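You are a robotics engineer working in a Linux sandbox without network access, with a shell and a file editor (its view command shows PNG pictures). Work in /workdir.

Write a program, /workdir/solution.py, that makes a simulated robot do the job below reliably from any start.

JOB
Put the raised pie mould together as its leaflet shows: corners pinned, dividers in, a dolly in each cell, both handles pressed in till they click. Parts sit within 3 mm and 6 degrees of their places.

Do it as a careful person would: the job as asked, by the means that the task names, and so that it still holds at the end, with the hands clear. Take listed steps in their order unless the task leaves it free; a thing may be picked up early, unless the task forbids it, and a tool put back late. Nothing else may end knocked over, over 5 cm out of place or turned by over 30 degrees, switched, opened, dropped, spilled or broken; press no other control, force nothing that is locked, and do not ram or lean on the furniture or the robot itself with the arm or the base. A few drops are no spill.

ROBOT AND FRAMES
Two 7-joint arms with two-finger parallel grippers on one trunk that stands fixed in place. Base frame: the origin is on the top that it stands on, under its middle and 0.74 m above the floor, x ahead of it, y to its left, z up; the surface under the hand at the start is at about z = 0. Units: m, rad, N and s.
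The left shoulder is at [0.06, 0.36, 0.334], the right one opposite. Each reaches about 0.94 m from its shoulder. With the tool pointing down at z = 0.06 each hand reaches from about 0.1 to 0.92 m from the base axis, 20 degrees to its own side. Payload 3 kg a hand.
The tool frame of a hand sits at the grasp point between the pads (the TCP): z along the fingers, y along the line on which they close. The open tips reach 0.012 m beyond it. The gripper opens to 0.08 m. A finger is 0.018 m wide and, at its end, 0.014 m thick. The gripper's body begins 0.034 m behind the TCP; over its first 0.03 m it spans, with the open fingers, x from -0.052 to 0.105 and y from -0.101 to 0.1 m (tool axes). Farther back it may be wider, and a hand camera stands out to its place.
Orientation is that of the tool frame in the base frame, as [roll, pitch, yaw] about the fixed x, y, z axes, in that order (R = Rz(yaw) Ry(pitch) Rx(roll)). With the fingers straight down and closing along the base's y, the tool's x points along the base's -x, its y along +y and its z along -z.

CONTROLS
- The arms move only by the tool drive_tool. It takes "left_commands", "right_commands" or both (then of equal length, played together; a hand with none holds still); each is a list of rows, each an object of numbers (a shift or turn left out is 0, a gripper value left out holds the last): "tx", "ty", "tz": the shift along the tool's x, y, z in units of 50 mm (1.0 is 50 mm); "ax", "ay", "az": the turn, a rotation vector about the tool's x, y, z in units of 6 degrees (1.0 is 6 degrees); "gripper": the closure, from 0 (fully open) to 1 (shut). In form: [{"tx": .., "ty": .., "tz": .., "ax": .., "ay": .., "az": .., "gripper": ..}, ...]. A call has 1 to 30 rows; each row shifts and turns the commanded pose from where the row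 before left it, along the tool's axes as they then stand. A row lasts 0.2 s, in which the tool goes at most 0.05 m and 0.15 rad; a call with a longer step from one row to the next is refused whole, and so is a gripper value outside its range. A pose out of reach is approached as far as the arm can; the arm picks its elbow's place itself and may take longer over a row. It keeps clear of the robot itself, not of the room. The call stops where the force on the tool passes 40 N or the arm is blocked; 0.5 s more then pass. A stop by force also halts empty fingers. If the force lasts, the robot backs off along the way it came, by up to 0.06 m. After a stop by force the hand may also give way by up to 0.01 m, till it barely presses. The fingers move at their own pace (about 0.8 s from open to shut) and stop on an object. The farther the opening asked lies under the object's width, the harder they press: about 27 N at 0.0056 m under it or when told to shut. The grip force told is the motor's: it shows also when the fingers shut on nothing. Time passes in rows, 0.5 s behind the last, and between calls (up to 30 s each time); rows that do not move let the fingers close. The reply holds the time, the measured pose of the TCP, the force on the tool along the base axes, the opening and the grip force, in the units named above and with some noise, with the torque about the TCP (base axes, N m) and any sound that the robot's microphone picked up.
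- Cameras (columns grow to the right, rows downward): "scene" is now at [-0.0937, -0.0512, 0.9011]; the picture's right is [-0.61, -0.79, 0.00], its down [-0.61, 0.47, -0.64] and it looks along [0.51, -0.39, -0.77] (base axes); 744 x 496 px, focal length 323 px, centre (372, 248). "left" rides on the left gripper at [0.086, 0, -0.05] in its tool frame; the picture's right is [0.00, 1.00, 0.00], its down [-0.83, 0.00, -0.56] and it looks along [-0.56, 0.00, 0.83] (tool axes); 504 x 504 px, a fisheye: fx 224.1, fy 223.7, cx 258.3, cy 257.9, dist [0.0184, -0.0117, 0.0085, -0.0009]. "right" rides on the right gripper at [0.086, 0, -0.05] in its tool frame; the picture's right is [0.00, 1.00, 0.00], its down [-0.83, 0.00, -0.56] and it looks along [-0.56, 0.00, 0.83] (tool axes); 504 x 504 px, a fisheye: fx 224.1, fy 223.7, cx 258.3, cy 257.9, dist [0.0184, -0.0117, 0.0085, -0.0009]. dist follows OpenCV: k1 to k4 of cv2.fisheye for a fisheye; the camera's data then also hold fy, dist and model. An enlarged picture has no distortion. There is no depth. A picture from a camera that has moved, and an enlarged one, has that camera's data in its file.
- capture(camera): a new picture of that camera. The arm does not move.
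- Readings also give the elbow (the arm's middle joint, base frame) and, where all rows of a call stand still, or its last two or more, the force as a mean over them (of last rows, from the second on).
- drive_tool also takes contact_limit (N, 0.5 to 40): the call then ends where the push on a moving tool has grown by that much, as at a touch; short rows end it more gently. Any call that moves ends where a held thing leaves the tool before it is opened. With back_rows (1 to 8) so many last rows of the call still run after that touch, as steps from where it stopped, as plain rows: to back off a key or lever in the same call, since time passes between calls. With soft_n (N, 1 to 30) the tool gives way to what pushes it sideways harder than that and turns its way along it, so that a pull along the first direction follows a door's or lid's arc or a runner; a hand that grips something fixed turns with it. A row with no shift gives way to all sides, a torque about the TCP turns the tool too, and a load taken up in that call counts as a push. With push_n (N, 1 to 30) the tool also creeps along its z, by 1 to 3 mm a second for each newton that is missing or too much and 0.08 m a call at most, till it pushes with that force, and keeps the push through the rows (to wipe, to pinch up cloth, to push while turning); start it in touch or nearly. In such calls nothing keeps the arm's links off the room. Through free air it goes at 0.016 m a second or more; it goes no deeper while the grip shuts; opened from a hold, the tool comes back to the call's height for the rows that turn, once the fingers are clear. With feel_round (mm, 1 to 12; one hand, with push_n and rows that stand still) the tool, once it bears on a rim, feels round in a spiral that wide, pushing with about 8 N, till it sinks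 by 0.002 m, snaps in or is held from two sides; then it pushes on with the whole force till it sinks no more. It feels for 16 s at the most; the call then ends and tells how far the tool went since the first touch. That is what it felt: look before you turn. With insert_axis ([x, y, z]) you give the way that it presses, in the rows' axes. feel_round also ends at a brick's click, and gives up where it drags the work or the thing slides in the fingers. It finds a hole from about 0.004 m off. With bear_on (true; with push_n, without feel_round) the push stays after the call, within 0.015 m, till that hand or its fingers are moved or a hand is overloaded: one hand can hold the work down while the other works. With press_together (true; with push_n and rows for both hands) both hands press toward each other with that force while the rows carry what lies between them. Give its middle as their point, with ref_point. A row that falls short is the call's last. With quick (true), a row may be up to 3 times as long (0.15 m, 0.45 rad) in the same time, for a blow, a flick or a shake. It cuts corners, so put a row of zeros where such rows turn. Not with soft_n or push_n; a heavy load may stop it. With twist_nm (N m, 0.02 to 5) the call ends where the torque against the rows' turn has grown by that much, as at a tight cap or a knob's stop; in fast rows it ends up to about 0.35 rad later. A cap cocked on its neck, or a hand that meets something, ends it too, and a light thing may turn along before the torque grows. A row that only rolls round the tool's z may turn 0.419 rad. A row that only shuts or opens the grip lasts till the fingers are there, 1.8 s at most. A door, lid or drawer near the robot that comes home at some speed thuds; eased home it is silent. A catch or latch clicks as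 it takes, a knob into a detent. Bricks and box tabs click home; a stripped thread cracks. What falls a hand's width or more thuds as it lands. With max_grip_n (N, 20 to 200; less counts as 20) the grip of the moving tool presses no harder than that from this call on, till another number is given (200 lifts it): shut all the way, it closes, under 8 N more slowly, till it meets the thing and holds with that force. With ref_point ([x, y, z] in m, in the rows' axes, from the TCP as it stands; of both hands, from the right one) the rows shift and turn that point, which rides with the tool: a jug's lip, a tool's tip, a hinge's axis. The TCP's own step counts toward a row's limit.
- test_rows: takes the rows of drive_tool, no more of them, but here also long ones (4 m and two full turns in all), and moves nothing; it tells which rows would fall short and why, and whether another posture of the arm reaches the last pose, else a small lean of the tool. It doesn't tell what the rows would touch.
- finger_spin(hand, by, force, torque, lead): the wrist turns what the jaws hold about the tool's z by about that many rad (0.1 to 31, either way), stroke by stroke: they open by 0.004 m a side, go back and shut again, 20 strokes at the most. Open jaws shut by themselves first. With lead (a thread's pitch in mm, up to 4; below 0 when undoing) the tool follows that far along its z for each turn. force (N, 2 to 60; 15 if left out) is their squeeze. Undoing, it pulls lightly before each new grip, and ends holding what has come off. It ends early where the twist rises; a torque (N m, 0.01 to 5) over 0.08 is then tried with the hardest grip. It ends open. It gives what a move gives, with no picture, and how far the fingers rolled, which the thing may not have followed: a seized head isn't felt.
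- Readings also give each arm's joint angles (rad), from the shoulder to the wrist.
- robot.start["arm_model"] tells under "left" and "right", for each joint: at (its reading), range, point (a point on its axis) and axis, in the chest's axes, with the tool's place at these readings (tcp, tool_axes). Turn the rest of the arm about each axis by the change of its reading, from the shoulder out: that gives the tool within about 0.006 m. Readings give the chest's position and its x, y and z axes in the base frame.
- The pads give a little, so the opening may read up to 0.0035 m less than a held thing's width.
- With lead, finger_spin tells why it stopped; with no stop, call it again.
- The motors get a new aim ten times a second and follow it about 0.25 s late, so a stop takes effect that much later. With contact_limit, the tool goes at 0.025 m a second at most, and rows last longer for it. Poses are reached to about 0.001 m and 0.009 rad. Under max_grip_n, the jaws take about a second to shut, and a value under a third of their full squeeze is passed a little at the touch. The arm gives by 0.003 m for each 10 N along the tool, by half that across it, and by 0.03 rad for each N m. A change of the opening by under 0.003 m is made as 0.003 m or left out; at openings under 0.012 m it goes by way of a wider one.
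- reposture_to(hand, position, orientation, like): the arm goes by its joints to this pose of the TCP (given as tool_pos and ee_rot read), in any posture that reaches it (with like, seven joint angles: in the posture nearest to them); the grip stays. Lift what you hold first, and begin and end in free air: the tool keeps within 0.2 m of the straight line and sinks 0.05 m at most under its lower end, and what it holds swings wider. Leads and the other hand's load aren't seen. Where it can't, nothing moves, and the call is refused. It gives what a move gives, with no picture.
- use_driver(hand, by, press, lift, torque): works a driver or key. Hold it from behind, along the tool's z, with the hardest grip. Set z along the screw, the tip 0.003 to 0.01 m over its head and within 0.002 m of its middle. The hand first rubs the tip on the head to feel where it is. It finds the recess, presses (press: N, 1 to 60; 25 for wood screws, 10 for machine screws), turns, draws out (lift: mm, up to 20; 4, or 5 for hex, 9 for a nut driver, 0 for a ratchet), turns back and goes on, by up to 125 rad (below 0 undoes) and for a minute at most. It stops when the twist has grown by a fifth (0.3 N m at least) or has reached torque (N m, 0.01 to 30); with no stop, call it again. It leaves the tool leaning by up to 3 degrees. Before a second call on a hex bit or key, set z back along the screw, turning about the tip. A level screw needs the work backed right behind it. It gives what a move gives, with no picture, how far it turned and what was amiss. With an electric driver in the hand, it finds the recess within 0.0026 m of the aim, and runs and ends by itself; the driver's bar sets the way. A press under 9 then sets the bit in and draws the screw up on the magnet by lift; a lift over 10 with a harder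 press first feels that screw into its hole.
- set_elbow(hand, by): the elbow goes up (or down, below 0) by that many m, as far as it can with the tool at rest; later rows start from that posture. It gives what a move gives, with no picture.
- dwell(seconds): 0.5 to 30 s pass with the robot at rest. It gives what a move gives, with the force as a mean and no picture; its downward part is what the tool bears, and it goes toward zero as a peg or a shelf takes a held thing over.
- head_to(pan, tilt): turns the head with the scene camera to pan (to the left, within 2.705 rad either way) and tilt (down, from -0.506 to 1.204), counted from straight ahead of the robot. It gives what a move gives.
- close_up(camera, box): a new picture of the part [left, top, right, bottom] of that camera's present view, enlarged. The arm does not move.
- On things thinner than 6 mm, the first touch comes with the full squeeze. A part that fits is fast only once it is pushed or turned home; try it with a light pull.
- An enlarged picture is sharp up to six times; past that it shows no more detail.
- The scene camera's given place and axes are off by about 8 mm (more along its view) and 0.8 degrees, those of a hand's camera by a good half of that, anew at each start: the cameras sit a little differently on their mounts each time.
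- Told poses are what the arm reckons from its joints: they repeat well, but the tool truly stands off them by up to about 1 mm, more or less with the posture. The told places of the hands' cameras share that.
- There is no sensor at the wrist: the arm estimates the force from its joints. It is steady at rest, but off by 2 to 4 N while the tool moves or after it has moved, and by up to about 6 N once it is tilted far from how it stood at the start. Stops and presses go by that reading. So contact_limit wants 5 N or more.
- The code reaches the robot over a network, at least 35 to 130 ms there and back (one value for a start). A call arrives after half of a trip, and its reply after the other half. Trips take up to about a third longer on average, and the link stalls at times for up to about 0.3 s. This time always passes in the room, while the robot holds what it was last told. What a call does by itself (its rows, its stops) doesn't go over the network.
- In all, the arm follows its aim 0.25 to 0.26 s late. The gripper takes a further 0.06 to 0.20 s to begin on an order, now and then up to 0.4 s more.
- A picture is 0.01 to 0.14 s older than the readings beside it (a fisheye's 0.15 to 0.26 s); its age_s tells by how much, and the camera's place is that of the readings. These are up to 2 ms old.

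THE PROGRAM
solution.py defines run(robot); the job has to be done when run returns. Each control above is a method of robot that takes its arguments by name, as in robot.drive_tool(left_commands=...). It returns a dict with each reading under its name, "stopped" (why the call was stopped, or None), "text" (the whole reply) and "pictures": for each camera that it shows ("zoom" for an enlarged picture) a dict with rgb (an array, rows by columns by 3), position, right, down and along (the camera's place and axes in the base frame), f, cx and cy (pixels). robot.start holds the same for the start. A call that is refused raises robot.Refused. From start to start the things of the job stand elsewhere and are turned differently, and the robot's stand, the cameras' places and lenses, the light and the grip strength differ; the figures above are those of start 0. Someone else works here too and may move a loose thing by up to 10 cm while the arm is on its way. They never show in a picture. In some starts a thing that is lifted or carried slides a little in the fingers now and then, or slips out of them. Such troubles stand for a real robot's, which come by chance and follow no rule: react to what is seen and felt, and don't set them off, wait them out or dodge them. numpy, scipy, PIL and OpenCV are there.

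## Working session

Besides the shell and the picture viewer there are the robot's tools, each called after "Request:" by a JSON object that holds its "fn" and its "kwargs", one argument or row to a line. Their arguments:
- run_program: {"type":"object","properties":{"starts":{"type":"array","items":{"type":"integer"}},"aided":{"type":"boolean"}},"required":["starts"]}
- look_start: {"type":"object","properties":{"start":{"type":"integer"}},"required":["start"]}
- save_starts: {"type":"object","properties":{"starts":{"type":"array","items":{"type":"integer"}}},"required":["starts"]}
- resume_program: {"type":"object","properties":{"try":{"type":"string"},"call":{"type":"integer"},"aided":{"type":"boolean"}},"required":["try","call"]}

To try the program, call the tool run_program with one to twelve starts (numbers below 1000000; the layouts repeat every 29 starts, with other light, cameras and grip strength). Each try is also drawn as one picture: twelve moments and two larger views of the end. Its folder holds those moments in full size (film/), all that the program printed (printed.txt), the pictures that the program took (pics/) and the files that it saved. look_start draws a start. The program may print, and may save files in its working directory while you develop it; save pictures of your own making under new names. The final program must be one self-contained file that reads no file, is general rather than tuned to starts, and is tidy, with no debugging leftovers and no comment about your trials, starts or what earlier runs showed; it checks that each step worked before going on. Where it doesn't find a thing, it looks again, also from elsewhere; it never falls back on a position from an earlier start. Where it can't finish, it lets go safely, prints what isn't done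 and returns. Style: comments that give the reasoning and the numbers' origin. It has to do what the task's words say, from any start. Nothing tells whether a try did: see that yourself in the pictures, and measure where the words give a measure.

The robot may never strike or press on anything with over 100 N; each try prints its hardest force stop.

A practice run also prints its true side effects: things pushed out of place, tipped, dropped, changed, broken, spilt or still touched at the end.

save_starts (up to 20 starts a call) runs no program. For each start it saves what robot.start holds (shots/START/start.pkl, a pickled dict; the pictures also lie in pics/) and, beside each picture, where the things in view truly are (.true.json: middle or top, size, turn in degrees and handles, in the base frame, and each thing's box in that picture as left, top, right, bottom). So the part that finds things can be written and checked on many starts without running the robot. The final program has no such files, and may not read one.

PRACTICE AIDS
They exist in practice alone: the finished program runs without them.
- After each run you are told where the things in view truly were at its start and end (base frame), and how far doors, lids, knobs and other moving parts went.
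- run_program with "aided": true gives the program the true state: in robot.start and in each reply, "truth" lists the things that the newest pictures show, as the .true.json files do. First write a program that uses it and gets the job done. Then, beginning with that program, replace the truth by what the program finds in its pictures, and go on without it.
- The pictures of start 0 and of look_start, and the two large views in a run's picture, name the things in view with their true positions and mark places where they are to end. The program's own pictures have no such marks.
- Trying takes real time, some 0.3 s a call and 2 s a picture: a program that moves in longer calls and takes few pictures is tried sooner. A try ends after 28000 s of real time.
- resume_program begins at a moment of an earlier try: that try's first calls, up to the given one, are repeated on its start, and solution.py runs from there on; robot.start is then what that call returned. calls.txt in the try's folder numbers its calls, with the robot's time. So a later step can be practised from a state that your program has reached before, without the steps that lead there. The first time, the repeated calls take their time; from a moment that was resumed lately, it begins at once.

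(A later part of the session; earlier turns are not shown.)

View /workdir/view/a.png

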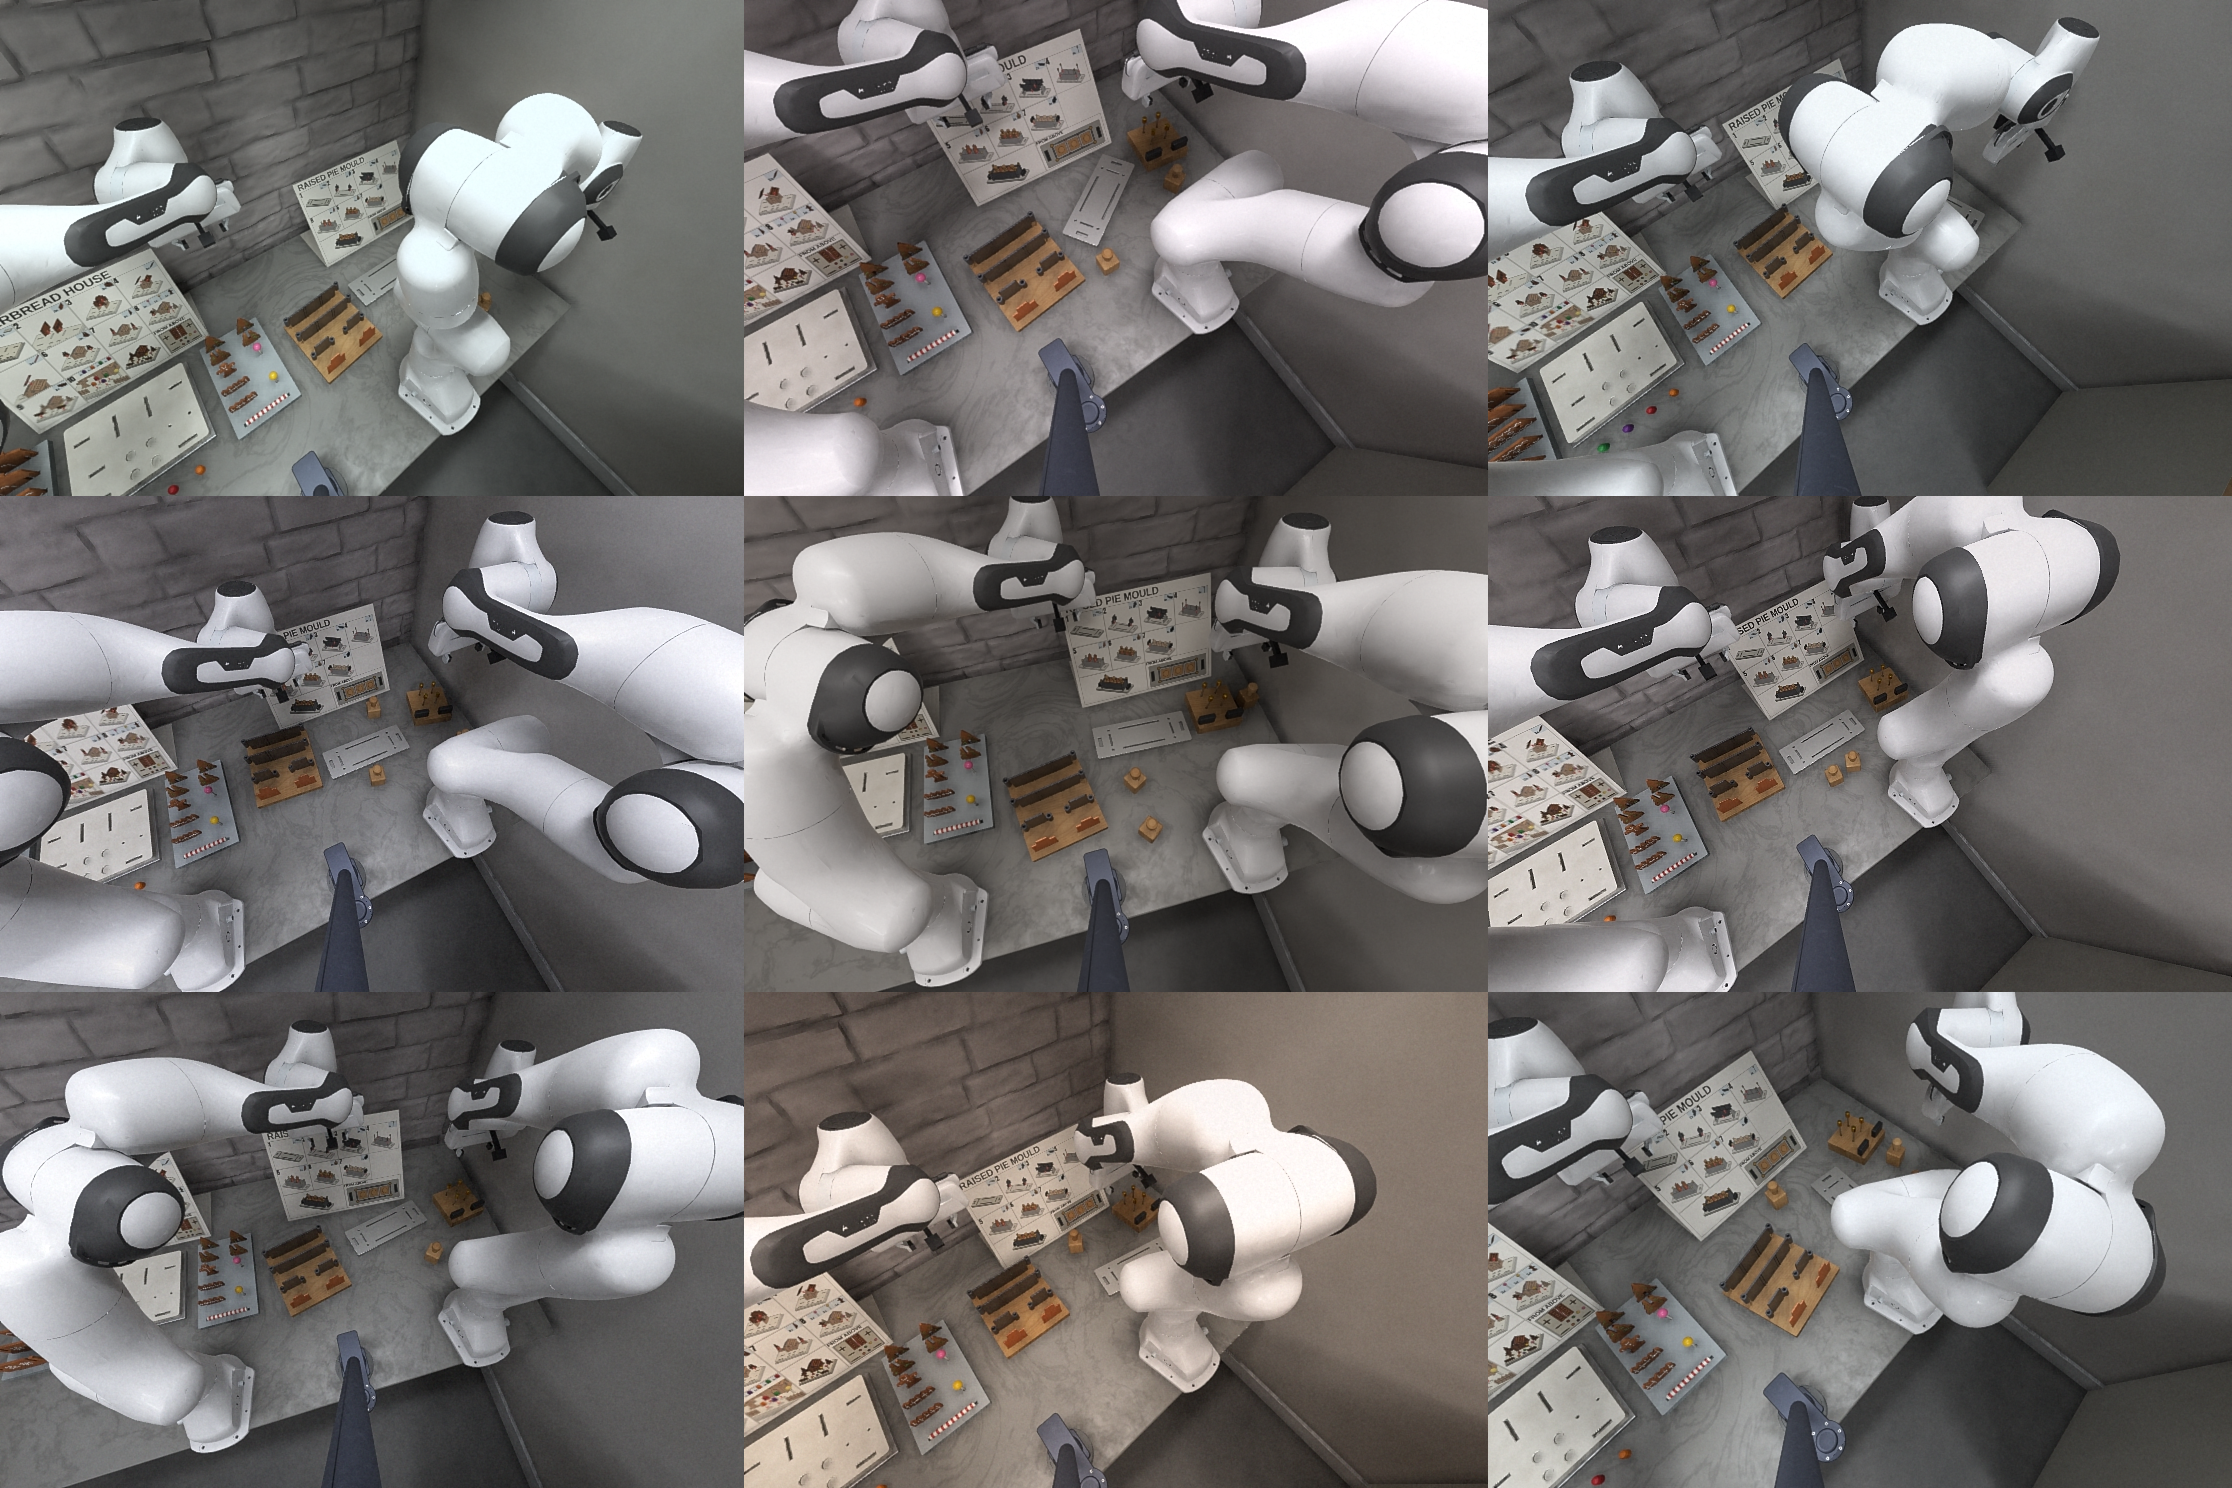

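```bash
cd /workdir; python3 -c "import matplotlib; print(matplotlib.__version__)"; pip list 2>/dev/null | head -50; cat > tools/plot.py <<'E'
import pickle, json, numpy as np, cv2
def truth(s):
    th={}
    for c in ('scene','left','right'):
        for t in json.load(open(f'/workdir/shots/{s}/pics/000_{c}.true.json'))['things']:
            th[(t['name'],tuple(t['centre']))]=t
    return list(th.values())
if __name__=='__main__':
    tiles=[]
    S=300
    def px(x,y): return (int((0.35-y)*S),int((0.75-x)*S))
    for s in range(30):
        im=np.full((260,390,3),255,np.uint8)
        if s<29:
            for t in truth(s):
                a=np.radians(t['yaw']);u=np.array([np.cos(a),np.sin(a)]);v=np.array([-u[1],u[0]])
                c=np.array(t['centre'][:2])
                P=[px(*(c+i*u*t['size'][0]/2+j*v*t['size'][1]/2)) for i,j in((1,1),(1,-1),(-1,-1),(-1,1))]
                col={'mould base':(255,0,0),'pie dolly':(0,140,255)}.get(t['name'],(0,0,0))
                cv2.polylines(im,[np.array(P)],True,col,1)
            cv2.circle(im,px(.06,-.36),int(.08*S),(0,0,255));cv2.circle(im,px(.06,-.36),int(.25*S),(200,200,255));cv2.circle(im,px(.06,.36),int(.08*S),(0,0,255));cv2.circle(im,px(.06,.36),int(.8*S),(200,255,200));cv2.circle(im,px(0,0),3,(0,0,0))
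            cv2.putText(im,str(s),(5,20),0,.6,(0,0,0),2)
        cv2.rectangle(im,(0,0),(389,259),(0,0,0))
        tiles.append(im)
    cv2.imwrite('/workdir/view/a.png',np.vstack([np.hstack(tiles[i*5:i*5+5]) for i in range(6)]))
E
python3 tools/plot.py
```

```text
Traceback (most recent call last):
  File "<string>", line 1, in <module>
    import matplotlib; print(matplotlib.__version__)
    ^^^^^^^^^^^^^^^^^
ModuleNotFoundError: No module named 'matplotlib'
```

View /workdir/view/a.png

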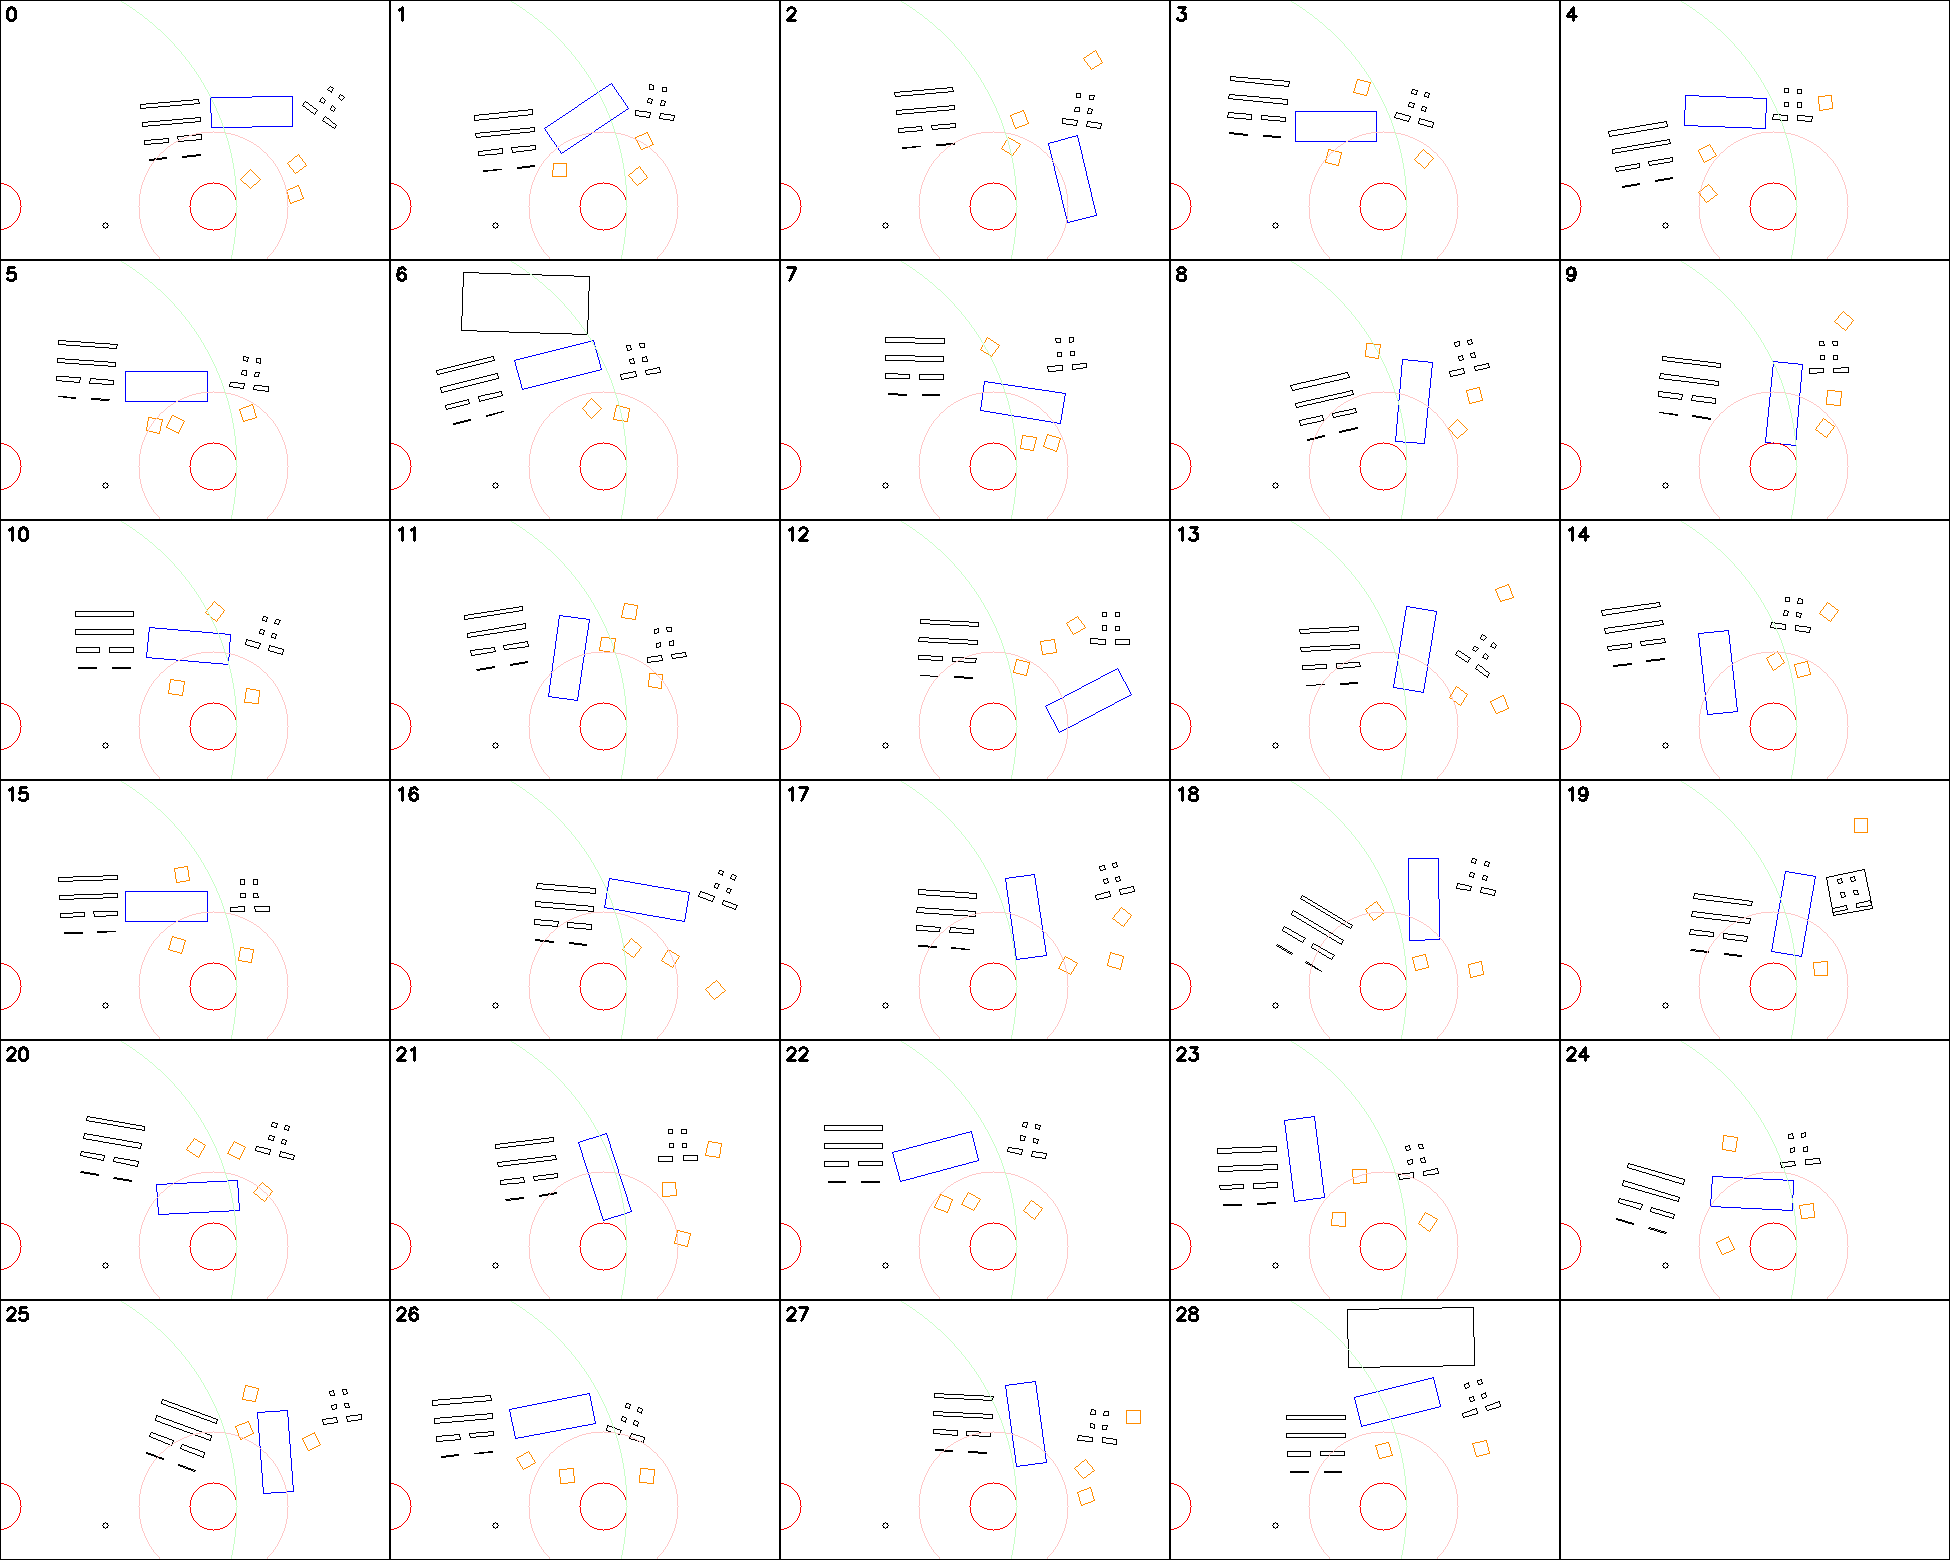

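```bash
cd /workdir; python3 - <<'E'
import sys; sys.path.insert(0,'tools')
from plot import truth
for s in (6,19,28):
    for t in truth(s):
        if t['name'] not in('mould base','pie dolly','corner pin','long mould wall','short mould wall','copper divider','mould handle') or s==19: print(s,t)
E
cat > solution.py <<'E'
import numpy as np
def run(robot):
    print(dir(robot))
    print(robot.start.get('truth'))
    r=robot.close_up(camera='scene',box=[315,70,475,215]); print(r['text'], {k:v for k,v in r['pictures']['zoom'].items() if k!='rgb'}, r['pictures']['zoom']['rgb'].shape)
    r=robot.close_up(camera='scene',box=[250,250,370,370])
    r=robot.close_up(camera='scene',box=[340,190,460,280])
    r=robot.close_up(camera='scene',box=[430,170,530,250])
    r=robot.close_up(camera='right',box=[150,0,350,200]); print(r['text'], {k:v for k,v in r['pictures']['zoom'].items() if k!='rgb'}, r['pictures']['zoom']['rgb'].shape)
    print(r.get('truth'))
    r=robot.drive_tool(right_commands=[{'tz':-0.2}]); print(r['text'], r.keys(), r['pictures'].keys())
    r=robot.test_rows(right_commands=[{'tz':3,'tx':4.5}]); print(r)
E
```

```text
6 {'name': 'pie mould leaflet', 'centre': [0.605, -0.102, 0.133], 'size': [0.42, 0.193, 0.265], 'yaw': -92.0, 'tilt': 0, 'foot_top_z': [0.0, 0.265], 'box': [320, 227, 517, 445]}
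19 {'name': 'mould base', 'centre': [0.304, -0.428, 0.007], 'size': [0.272, 0.1, 0.014], 'yaw': -10.0, 'tilt': 0, 'foot_top_z': [0.0, 0.014], 'box': [282, 27, 447, 240]}
19 {'name': 'long mould wall', 'centre': [0.292, -0.186, 0.044], 'size': [0.195, 0.015, 0.068], 'yaw': -97.0, 'tilt': 0, 'foot_top_z': [0.01, 0.078], 'box': [445, 136, 512, 189]}
19 {'name': 'short mould wall', 'centre': [0.239, -0.123, 0.044], 'size': [0.079, 0.015, 0.068], 'yaw': -97.0, 'tilt': 0, 'foot_top_z': [0.01, 0.078], 'box': [484, 126, 502, 147]}
19 {'name': 'copper divider', 'centre': [0.179, -0.116, 0.048], 'size': [0.059, 0.003, 0.078], 'yaw': -97.0, 'tilt': 0, 'foot_top_z': [0.009, 0.087]}
19 {'name': 'long mould wall', 'centre': [0.351, -0.194, 0.044], 'size': [0.195, 0.015, 0.068], 'yaw': -97.0, 'tilt': 0, 'foot_top_z': [0.01, 0.078], 'box': [436, 179, 512, 223]}
19 {'name': 'short mould wall', 'centre': [0.225, -0.234, 0.044], 'size': [0.079, 0.015, 0.068], 'yaw': -97.0, 'tilt': 0, 'foot_top_z': [0.01, 0.078], 'box': [442, 91, 501, 143]}
19 {'name': 'copper divider', 'centre': [0.166, -0.227, 0.048], 'size': [0.059, 0.003, 0.078], 'yaw': -97.0, 'tilt': 0, 'foot_top_z': [0.009, 0.087], 'box': [451, 61, 483, 95]}
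19 {'name': 'corner pin', 'centre': [0.368, -0.593, 0.048], 'size': [0.014, 0.014, 0.083], 'yaw': -79.0, 'tilt': 2, 'foot_top_z': [0.006, 0.089], 'box': [210, 186, 228, 210]}
19 {'name': 'corner pin', 'centre': [0.375, -0.636, 0.048], 'size': [0.014, 0.014, 0.083], 'yaw': -79.0, 'tilt': 2, 'foot_top_z': [0.006, 0.089], 'box': [173, 193, 195, 217]}
19 {'name': 'corner pin', 'centre': [0.414, -0.584, 0.048], 'size': [0.014, 0.014, 0.083], 'yaw': -79.0, 'tilt': 2, 'foot_top_z': [0.006, 0.089], 'box': [224, 218, 238, 248]}
19 {'name': 'corner pin', 'centre': [0.421, -0.627, 0.048], 'size': [0.014, 0.014, 0.083], 'yaw': -79.0, 'tilt': 2, 'foot_top_z': [0.006, 0.089], 'box': [189, 224, 205, 253]}
19 {'name': 'pie dolly', 'centre': [0.598, -0.654, 0.045], 'size': [0.045, 0.045, 0.089], 'yaw': -90.0, 'tilt': 0, 'foot_top_z': [0.0, 0.089], 'box': [187, 295, 220, 345]}
19 {'name': 'pie dolly', 'centre': [0.121, -0.519, 0.045], 'size': [0.045, 0.045, 0.089], 'yaw': 91.0, 'tilt': 0, 'foot_top_z': [0.0, 0.089], 'box': [265, -1, 316, 22]}
19 {'name': 'mould handle', 'centre': [0.32, -0.582, 0.043], 'size': [0.016, 0.048, 0.038], 'yaw': 11.0, 'tilt': 0, 'foot_top_z': [0.024, 0.062], 'box': [206, 140, 254, 163]}
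19 {'name': 'mould handle', 'centre': [0.336, -0.662, 0.043], 'size': [0.016, 0.048, 0.038], 'yaw': 11.0, 'tilt': 0, 'foot_top_z': [0.024, 0.062], 'box': [140, 156, 187, 183]}
19 {'name': 'pin block', 'centre': [0.374, -0.614, 0.016], 'size': [0.13, 0.13, 0.032], 'yaw': -79.0, 'tilt': 0, 'foot_top_z': [0.0, 0.032], 'box': [142, 130, 269, 246]}
28 {'name': 'pie mould leaflet', 'centre': [0.625, -0.453, 0.133], 'size': [0.42, 0.193, 0.265], 'yaw': -89.0, 'tilt': 0, 'foot_top_z': [0.0, 0.265], 'box': [133, 223, 443, 394]}
```

Request:
{"fn": "run_program", "kwargs": {
  "starts": [4],
  "aided": true
}}

```text
start 4: the program ran to its end; ended at 1 s after 7 calls; force stops 0; side effects: none; picture: runs/003_start4/film.png
truly, at the start (base frame, m): mould base middle [0.378, -0.201, 0.007], turned -92.0 degrees; long mould wall middle [0.261, 0.079, 0.044], turned -80.0 degrees; short mould wall middle [0.192, 0.124, 0.044], turned -80.0 degrees; copper divider middle [0.133, 0.113, 0.048], turned -80.0 degrees; long mould wall middle [0.32, 0.09, 0.044], turned -80.0 degrees; short mould wall middle [0.212, 0.014, 0.044], turned -80.0 degrees; copper divider middle [0.153, 0.003, 0.048], turned -80.0 degrees; corner pin middle [0.402, -0.405, 0.048], turned -92.0 degrees; corner pin middle [0.4, -0.449, 0.048], turned -92.0 degrees; corner pin middle [0.448, -0.406, 0.048], turned -92.0 degrees; corner pin middle [0.446, -0.449, 0.048], turned -92.0 degrees; pie dolly middle [0.105, -0.142, 0.045], turned -143.0 degrees; pie dolly middle [0.239, -0.141, 0.045], turned 30.0 degrees; pie dolly middle [0.407, -0.535, 0.045], turned 96.0 degrees; mould handle middle [0.358, -0.384, 0.043], turned -2.0 degrees; mould handle middle [0.355, -0.466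, 0.043], turned -2.0 degrees
truly, at the end (base frame, m): mould base middle [0.378, -0.201, 0.007], turned -92.0 degrees; long mould wall middle [0.261, 0.079, 0.044], turned -80.0 degrees; short mould wall middle [0.192, 0.124, 0.044], turned -80.0 degrees; copper divider middle [0.133, 0.113, 0.048], turned -80.0 degrees; long mould wall middle [0.32, 0.09, 0.044], turned -80.0 degrees; short mould wall middle [0.212, 0.014, 0.044], turned -80.0 degrees; copper divider middle [0.153, 0.003, 0.048], turned -80.0 degrees; corner pin middle [0.402, -0.405, 0.048], turned -92.0 degrees; corner pin middle [0.4, -0.449, 0.048], turned -92.0 degrees; corner pin middle [0.448, -0.406, 0.048], turned -92.0 degrees; corner pin middle [0.446, -0.449, 0.048], turned -92.0 degrees; pie dolly middle [0.105, -0.142, 0.045], turned -143.0 degrees; pie dolly middle [0.239, -0.141, 0.045], turned 30.0 degrees; pie dolly middle [0.407, -0.535, 0.045], turned 96.0 degrees; mould handle middle [0.358, -0.384, 0.043], turned -2.0 degrees; mould handle middle [0.355, -0.466, 0.043], turned -2.0 degrees
'right hand would fall short': "row 1 (row 1: the arm would meet the robot's body; short by 0.159 m and 0.0 rad; no clear posture reaches the last pose from here)", 'truth': [{'name': 'mould base', 'centre': [0.378, -0.201, 0.007], 'size': [0.272, 0.1, 0.014], 'yaw': -92.0, 'tilt': 0, 'foot_top_z': [0.0, 0.014]}, {'name': 'long mould wall', 'centre': [0.261, 0.079, 0.044], 'size': [0.195, 0.015, 0.068], 'yaw': -80.0, 'tilt': 0, 'foot_top_z': [0.01, 0.078]}, {'name': 'short mould wall', 'centre': [0.192, 0.124, 0.044], 'size': [0.079, 0.015, 0.068], 'yaw': -80.0, 'tilt': 0, 'foot_top_z': [0.01, 0.078]}, {'name': 'copper divider', 'centre': [0.133, 0.113, 0.048], 'size': [0.059, 0.003, 0.078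], 'yaw': -80.0, 'tilt': 0, 'foot_top_z': [0.009, 0.087]}, {'name': 'long mould wall', 'centre': [0.32, 0.09, 0.044], 'size': [0.195, 0.015, 0.068], 'yaw': -80.0, 'tilt': 0, 'foot_top_z': [0.01, 0.078]}, {'name': 'short mould wall', 'centre': [0.212, 0.014, 0.044], 'size': [0.079, 0.015, 0.068], 'yaw': -80.0, 'tilt': 0, 'foot_top_z': [0.01, 0.078]}, {'name': 'copper divider', 'centre': [0.153, 0.003, 0.048], 'size': [0.059, 0.003, 0.078], 'yaw': -80.0, 'tilt': 0, 'foot_top_z': [0.009, 0.087]}, {'name': 'corner pin', 'centre': [0.402, -0.405, 0.048], 'size': [0.014, 0.014, 0.083], 'yaw': -92.0, 'tilt': 2, 'foot_top_z': [0.006, 0.089]}, {'name': 'corner pin', 'centre': [0.4, -0.449, 0.048], 'size': [0.014, 0.014, 0.083], 'yaw': -92.0, 'tilt': 2, 'foot_top_z': [0.006, 0.089]}, {'name': 'corner pin', 'centre': [0.448, -0.406, 0.048], 'size': [0.014, 0.014, 0.083], 'yaw': -92.0, 'tilt': 2, 'foot_top_z': [0.006, 0.089]}, {'name': 'corner pin', 'centre': [0.446, -0.449, 0.048], 'size': [0.014, 0.014, 0.083], 'yaw': -92.0, 'tilt': 2, 'foot_top_z': [0.006, 0.089]}, {'name': 'pie dolly', 'centre': [0.105, -0.142, 0.045], 'size': [0.045, 0.045, 0.089], 'yaw': -143.0, 'tilt': 0, 'foot_top_z': [0.0, 0.089]}, {'name': 'pie dolly', 'centre': [0.239, -0.141, 0.045], 'size': [0.045, 0.045, 0.089], 'yaw': 30.0, 'tilt': 0, 'foot_top_z': [0.0, 0.089]}, {'name': 'pie dolly', 'centre': [0.407, -0.535, 0.045], 'size': [0.045, 0.045, 0.089], 'yaw': 96.0, 'tilt': 0, 'foot_top_z': [0.0, 0.089]}, {'name': 'mould handle', 'centre': [0.358, -0.384, 0.043], 'size': [0.016, 0.048, 0.038], 'yaw': -2.0, 'tilt': 0, 'foot_top_z': [0.024, 0.062]}, {'name': 'mould handle', 'centre': [0.355, -0.466, 0.043], 'size': [0.016, 0.048, 0.038], 'yaw': -2.0, 'tilt': 0, 'foot_top_z': [0.024, 0.062]}], 'pictures': {}}
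```

```bash
cd /workdir; ls -R runs | head -50; cat runs/003_start4/calls.txt; cut -c1-900 runs/003_start4/printed.txt
```

```text
runs:
003_start4

runs/003_start4:
calls.txt
film
film.png
pics
printed.txt
solution.py

runs/003_start4/film:
00_0s.png
01_0s.png
02_0s.png
03_0s.png
04_0s.png
05_0s.png
06_1s.png
07_1s.png
08_1s.png
09_1s.png
10_1s.png
11_1s.png

runs/003_start4/pics:
000_left.json
000_left.png
000_right.json
000_right.png
000_scene.json
000_scene.png
001_zoom.json
001_zoom.png
002_zoom.json
002_zoom.png
003_zoom.json
003_zoom.png
004_zoom.json
004_zoom.png
005_zoom.json
005_zoom.png
1 0.1 s close_up
2 0.1 s close_up
3 0.2 s close_up
4 0.3 s close_up
5 0.4 s close_up
6 1.1 s drive_tool
7 1.2 s test_rows
['Refused', '__class__', '__copy__', '__deepcopy__', '__delattr__', '__dict__', '__dir__', '__doc__', '__eq__', '__firstlineno__', '__format__', '__ge__', '__getattr__', '__getattribute__', '__getstate__', '__gt__', '__hash__', '__init__', '__init_subclass__', '__le__', '__lt__', '__module__', '__ne__', '__new__', '__reduce__', '__reduce_ex__', '__repr__', '__setattr__', '__sizeof__', '__static_attributes__', '__str__', '__subclasshook__', '__weakref__', '_answer', '_n', 'start']
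[{'name': 'mould base', 'centre': [0.378, -0.201, 0.007], 'size': [0.272, 0.1, 0.014], 'yaw': -92.0, 'tilt': 0, 'foot_top_z': [0.0, 0.014]}, {'name': 'long mould wall', 'centre': [0.261, 0.079, 0.044], 'size': [0.195, 0.015, 0.068], 'yaw': -80.0, 'tilt': 0, 'foot_top_z': [0.01, 0.078]}, {'name': 'short mould wall', 'centre': [0.192, 0.124, 0.044], 'size': [0.079, 0.015, 0.068], 'yaw': -80.0, 'tilt': 0, 'foot_top_z': [0.01, 0.078]}, {'name': 'copper divider', 'centre': [0.133, 0.113, 0.048], 'size': [0.059, 0.003, 0.078], 'yaw': -80.0, 'tilt': 0, 'foot_top_z': [0.009, 0.087]}, {'name': 'long mould wall', 'centre': [0.32, 0.09, 0.044], 'size': [0.195, 0.015, 0.068], 'yaw': -80.0, 'tilt': 0, 'foot_top_z': [0.01, 0.078]}, {'name': 'short mould wall', 'centre': [0.212, 0.014, 0.044], 'size': [0.079, 0.015, 0.068], 'yaw': -80.0, 'tilt': 0, 'foot_top_z': [0.01, 0.078]}, {'name': 'copper divider
3.42 times; it has an f, cx and cy of its own {'position': array([-0.0929, -0.0171,  0.885 ]), 'right': array([-0.2474, -0.9689,  0.    ]), 'down': array([-0.8558,  0.2186, -0.4689]), 'along': array([ 0.4543, -0.116 , -0.8832]), 'f': 1193.6, 'cx': 293.3, 'cy': 608.9, 'age_s': 0.027} (496, 744, 3)
0.52 times; it has an f, cx and cy of its own {'position': array([ 0.2903, -0.4346,  0.3383]), 'right': array([ 1.1e-03,  1.0e+00, -6.0e-04]), 'down': array([ 8.272e-01, -6.000e-04,  5.620e-01]), 'along': array([ 0.562 , -0.0012, -0.8272]), 'f': 117.5, 'cx': 251.8, 'cy': 251.8, 'age_s': 0.17} (504, 504, 3)
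[{'name': 'mould base', 'centre': [0.378, -0.201, 0.007], 'size': [0.272, 0.1, 0.014], 'yaw': -92.0, 'tilt': 0, 'foot_top_z': [0.0, 0.014]}, {'name': 'long mould wall', 'centre': [0.261, 0.079, 0.044], 'size': [0.195, 0.015, 0.068], 'yaw': -80.0, 'tilt': 0, 'foot_top_z': [0.01, 0.078]}, {'name': 'short mould wall', 'centre': [0.192, 0.124, 0.044], 'size': [0.079, 0.015, 0.068], 'yaw': -80.0, 'tilt': 0, 'foot_top_z': [0.01, 0.078]}, {'name': 'copper divider', 'centre': [0.133, 0.113, 0.048], 'size': [0.059, 0.003, 0.078], 'yaw': -80.0, 'tilt': 0, 'foot_top_z': [0.009, 0.087]}, {'name': 'long mould wall', 'centre': [0.32, 0.09, 0.044], 'size': [0.195, 0.015, 0.068], 'yaw': -80.0, 'tilt': 0, 'foot_top_z': [0.01, 0.078]}, {'name': 'short mould wall', 'centre': [0.212, 0.014, 0.044], 'size': [0.079, 0.015, 0.068], 'yaw': -80.0, 'tilt': 0, 'foot_top_z': [0.01, 0.078]}, {'name': 'copper divider
time: 1.1
left_tool_pos: [0.6113, -0.0386, 0.2661]
left_ee_rot: [-3.141, 0.0, -3.141]
left_wrist_force: [0.1, 0.1, 0.3]
left_wrist_torque: [-0.02, 0.0, 0.01]
left_finger_gap: 0.0799
left_grip_force: 0.1
left_joint angles: [0.565, 0.463, 0.073, 1.599, -0.037, 1.084, 0.648]
left_elbow: [0.238, 0.2399, 0.58]
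right_tool_pos: [0.3764, -0.4354, 0.2981]
right_ee_rot: [3.142, 0.0, -3.141]
right_wrist_force: [0.5, 0.9, -0.6]
right_wrist_torque: [-0.22, 0.02, -0.13]
right_finger_gap: 0.0799
right_grip_force: 0.0
right_joint angles: [-0.258, -0.681, 0.023, 2.791, 0.017, 1.031, -0.248]
right_elbow: [-0.0699, -0.3241, 0.6311]
right joints allow a turn about the tool's z of: [3.316, -4.363]
chest position: [-0.0001, 0.0, 0.334]
chest axes: [[1.0, 0.0, 0.0], [0.0, 1.0, 0.0], [0.0, 0.0, 1.0]]
head pan, tilt: [-0.25, 1.082] dict_keys(['stopped', 'text', 'time', 'left_tool_pos', 'left_ee_rot', 'left_wrist_force', 'left_wrist_torque', 'left_finger_gap', 'left_grip_force', 'left_joint angles', 'left_elbow', 'right_tool_pos', 'right_ee_rot', 'right_wrist_force', 'right_wrist_torque', 'right_finger_gap', 'right_grip_force', 'right_joint angles', 'right_elbow', "right joints allow a turn about the tool's z of", 'chest position', 'chest axes', 'head pan, tilt', 'truth', 'pictures']) dict_keys([])
{'stopped': None, 'text': "right hand would fall short: row 1 (row 1: the arm would meet the robot's body; short by 0.159 m and 0.0 rad; no clear posture reaches the last pose from here)", 'right hand would fall short': "row 1 (row 1: the arm would meet the robot's body; short by 0.159 m and 0.0 rad; no clear posture reaches the last pose from here)", 'truth': [{'name': 'mould base', 'centre': [0.378, -0.201, 0.007], 'size': [0.272, 0.1, 0.014], 'yaw': -92.0, 'tilt': 0, 'foot_top_z': [0.0, 0.014]}, {'name': 'long mould wall', 'centre': [0.261, 0.079, 0.044], 'size': [0.195, 0.015, 0.068], 'yaw': -80.0, 'tilt': 0, 'foot_top_z': [0.01, 0.078]}, {'name': 'short mould wall', 'centre': [0.192, 0.124, 0.044], 'size': [0.079, 0.015, 0.068], 'yaw': -80.0, 'tilt': 0, 'foot_top_z': [0.01, 0.078]}, {'name': 'copper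 divider', 'centre': [0.133, 0.113, 0.048], 'size': [0.059, 0.003, 0.078], 'yaw': -80
```

```bash
cd /workdir; cat > tools/mont.py <<'E'
import sys
from PIL import Image, ImageDraw
# usage: mont.py cols scale files...
cols=int(sys.argv[1]); sc=float(sys.argv[2]); fs=sys.argv[3:]
ims=[Image.open(f).convert('RGB') for f in fs]
ims=[i.resize((int(i.width*sc),int(i.height*sc)),Image.LANCZOS) for i in ims]
w=max(i.width for i in ims);h=max(i.height for i in ims)
W=Image.new('RGB',(w*cols,h*((len(ims)+cols-1)//cols)))
for k,i in enumerate(ims):
    ImageDraw.Draw(i).text((3,3),fs[k].split('/')[-1],fill=(255,255,0))
    W.paste(i,(w*(k%cols),h*(k//cols)))
W.save('/workdir/view/a.png')
E
python3 tools/mont.py 2 1.2 runs/003_start4/pics/00[1-4]_zoom.png
```

```text
(no output)
```

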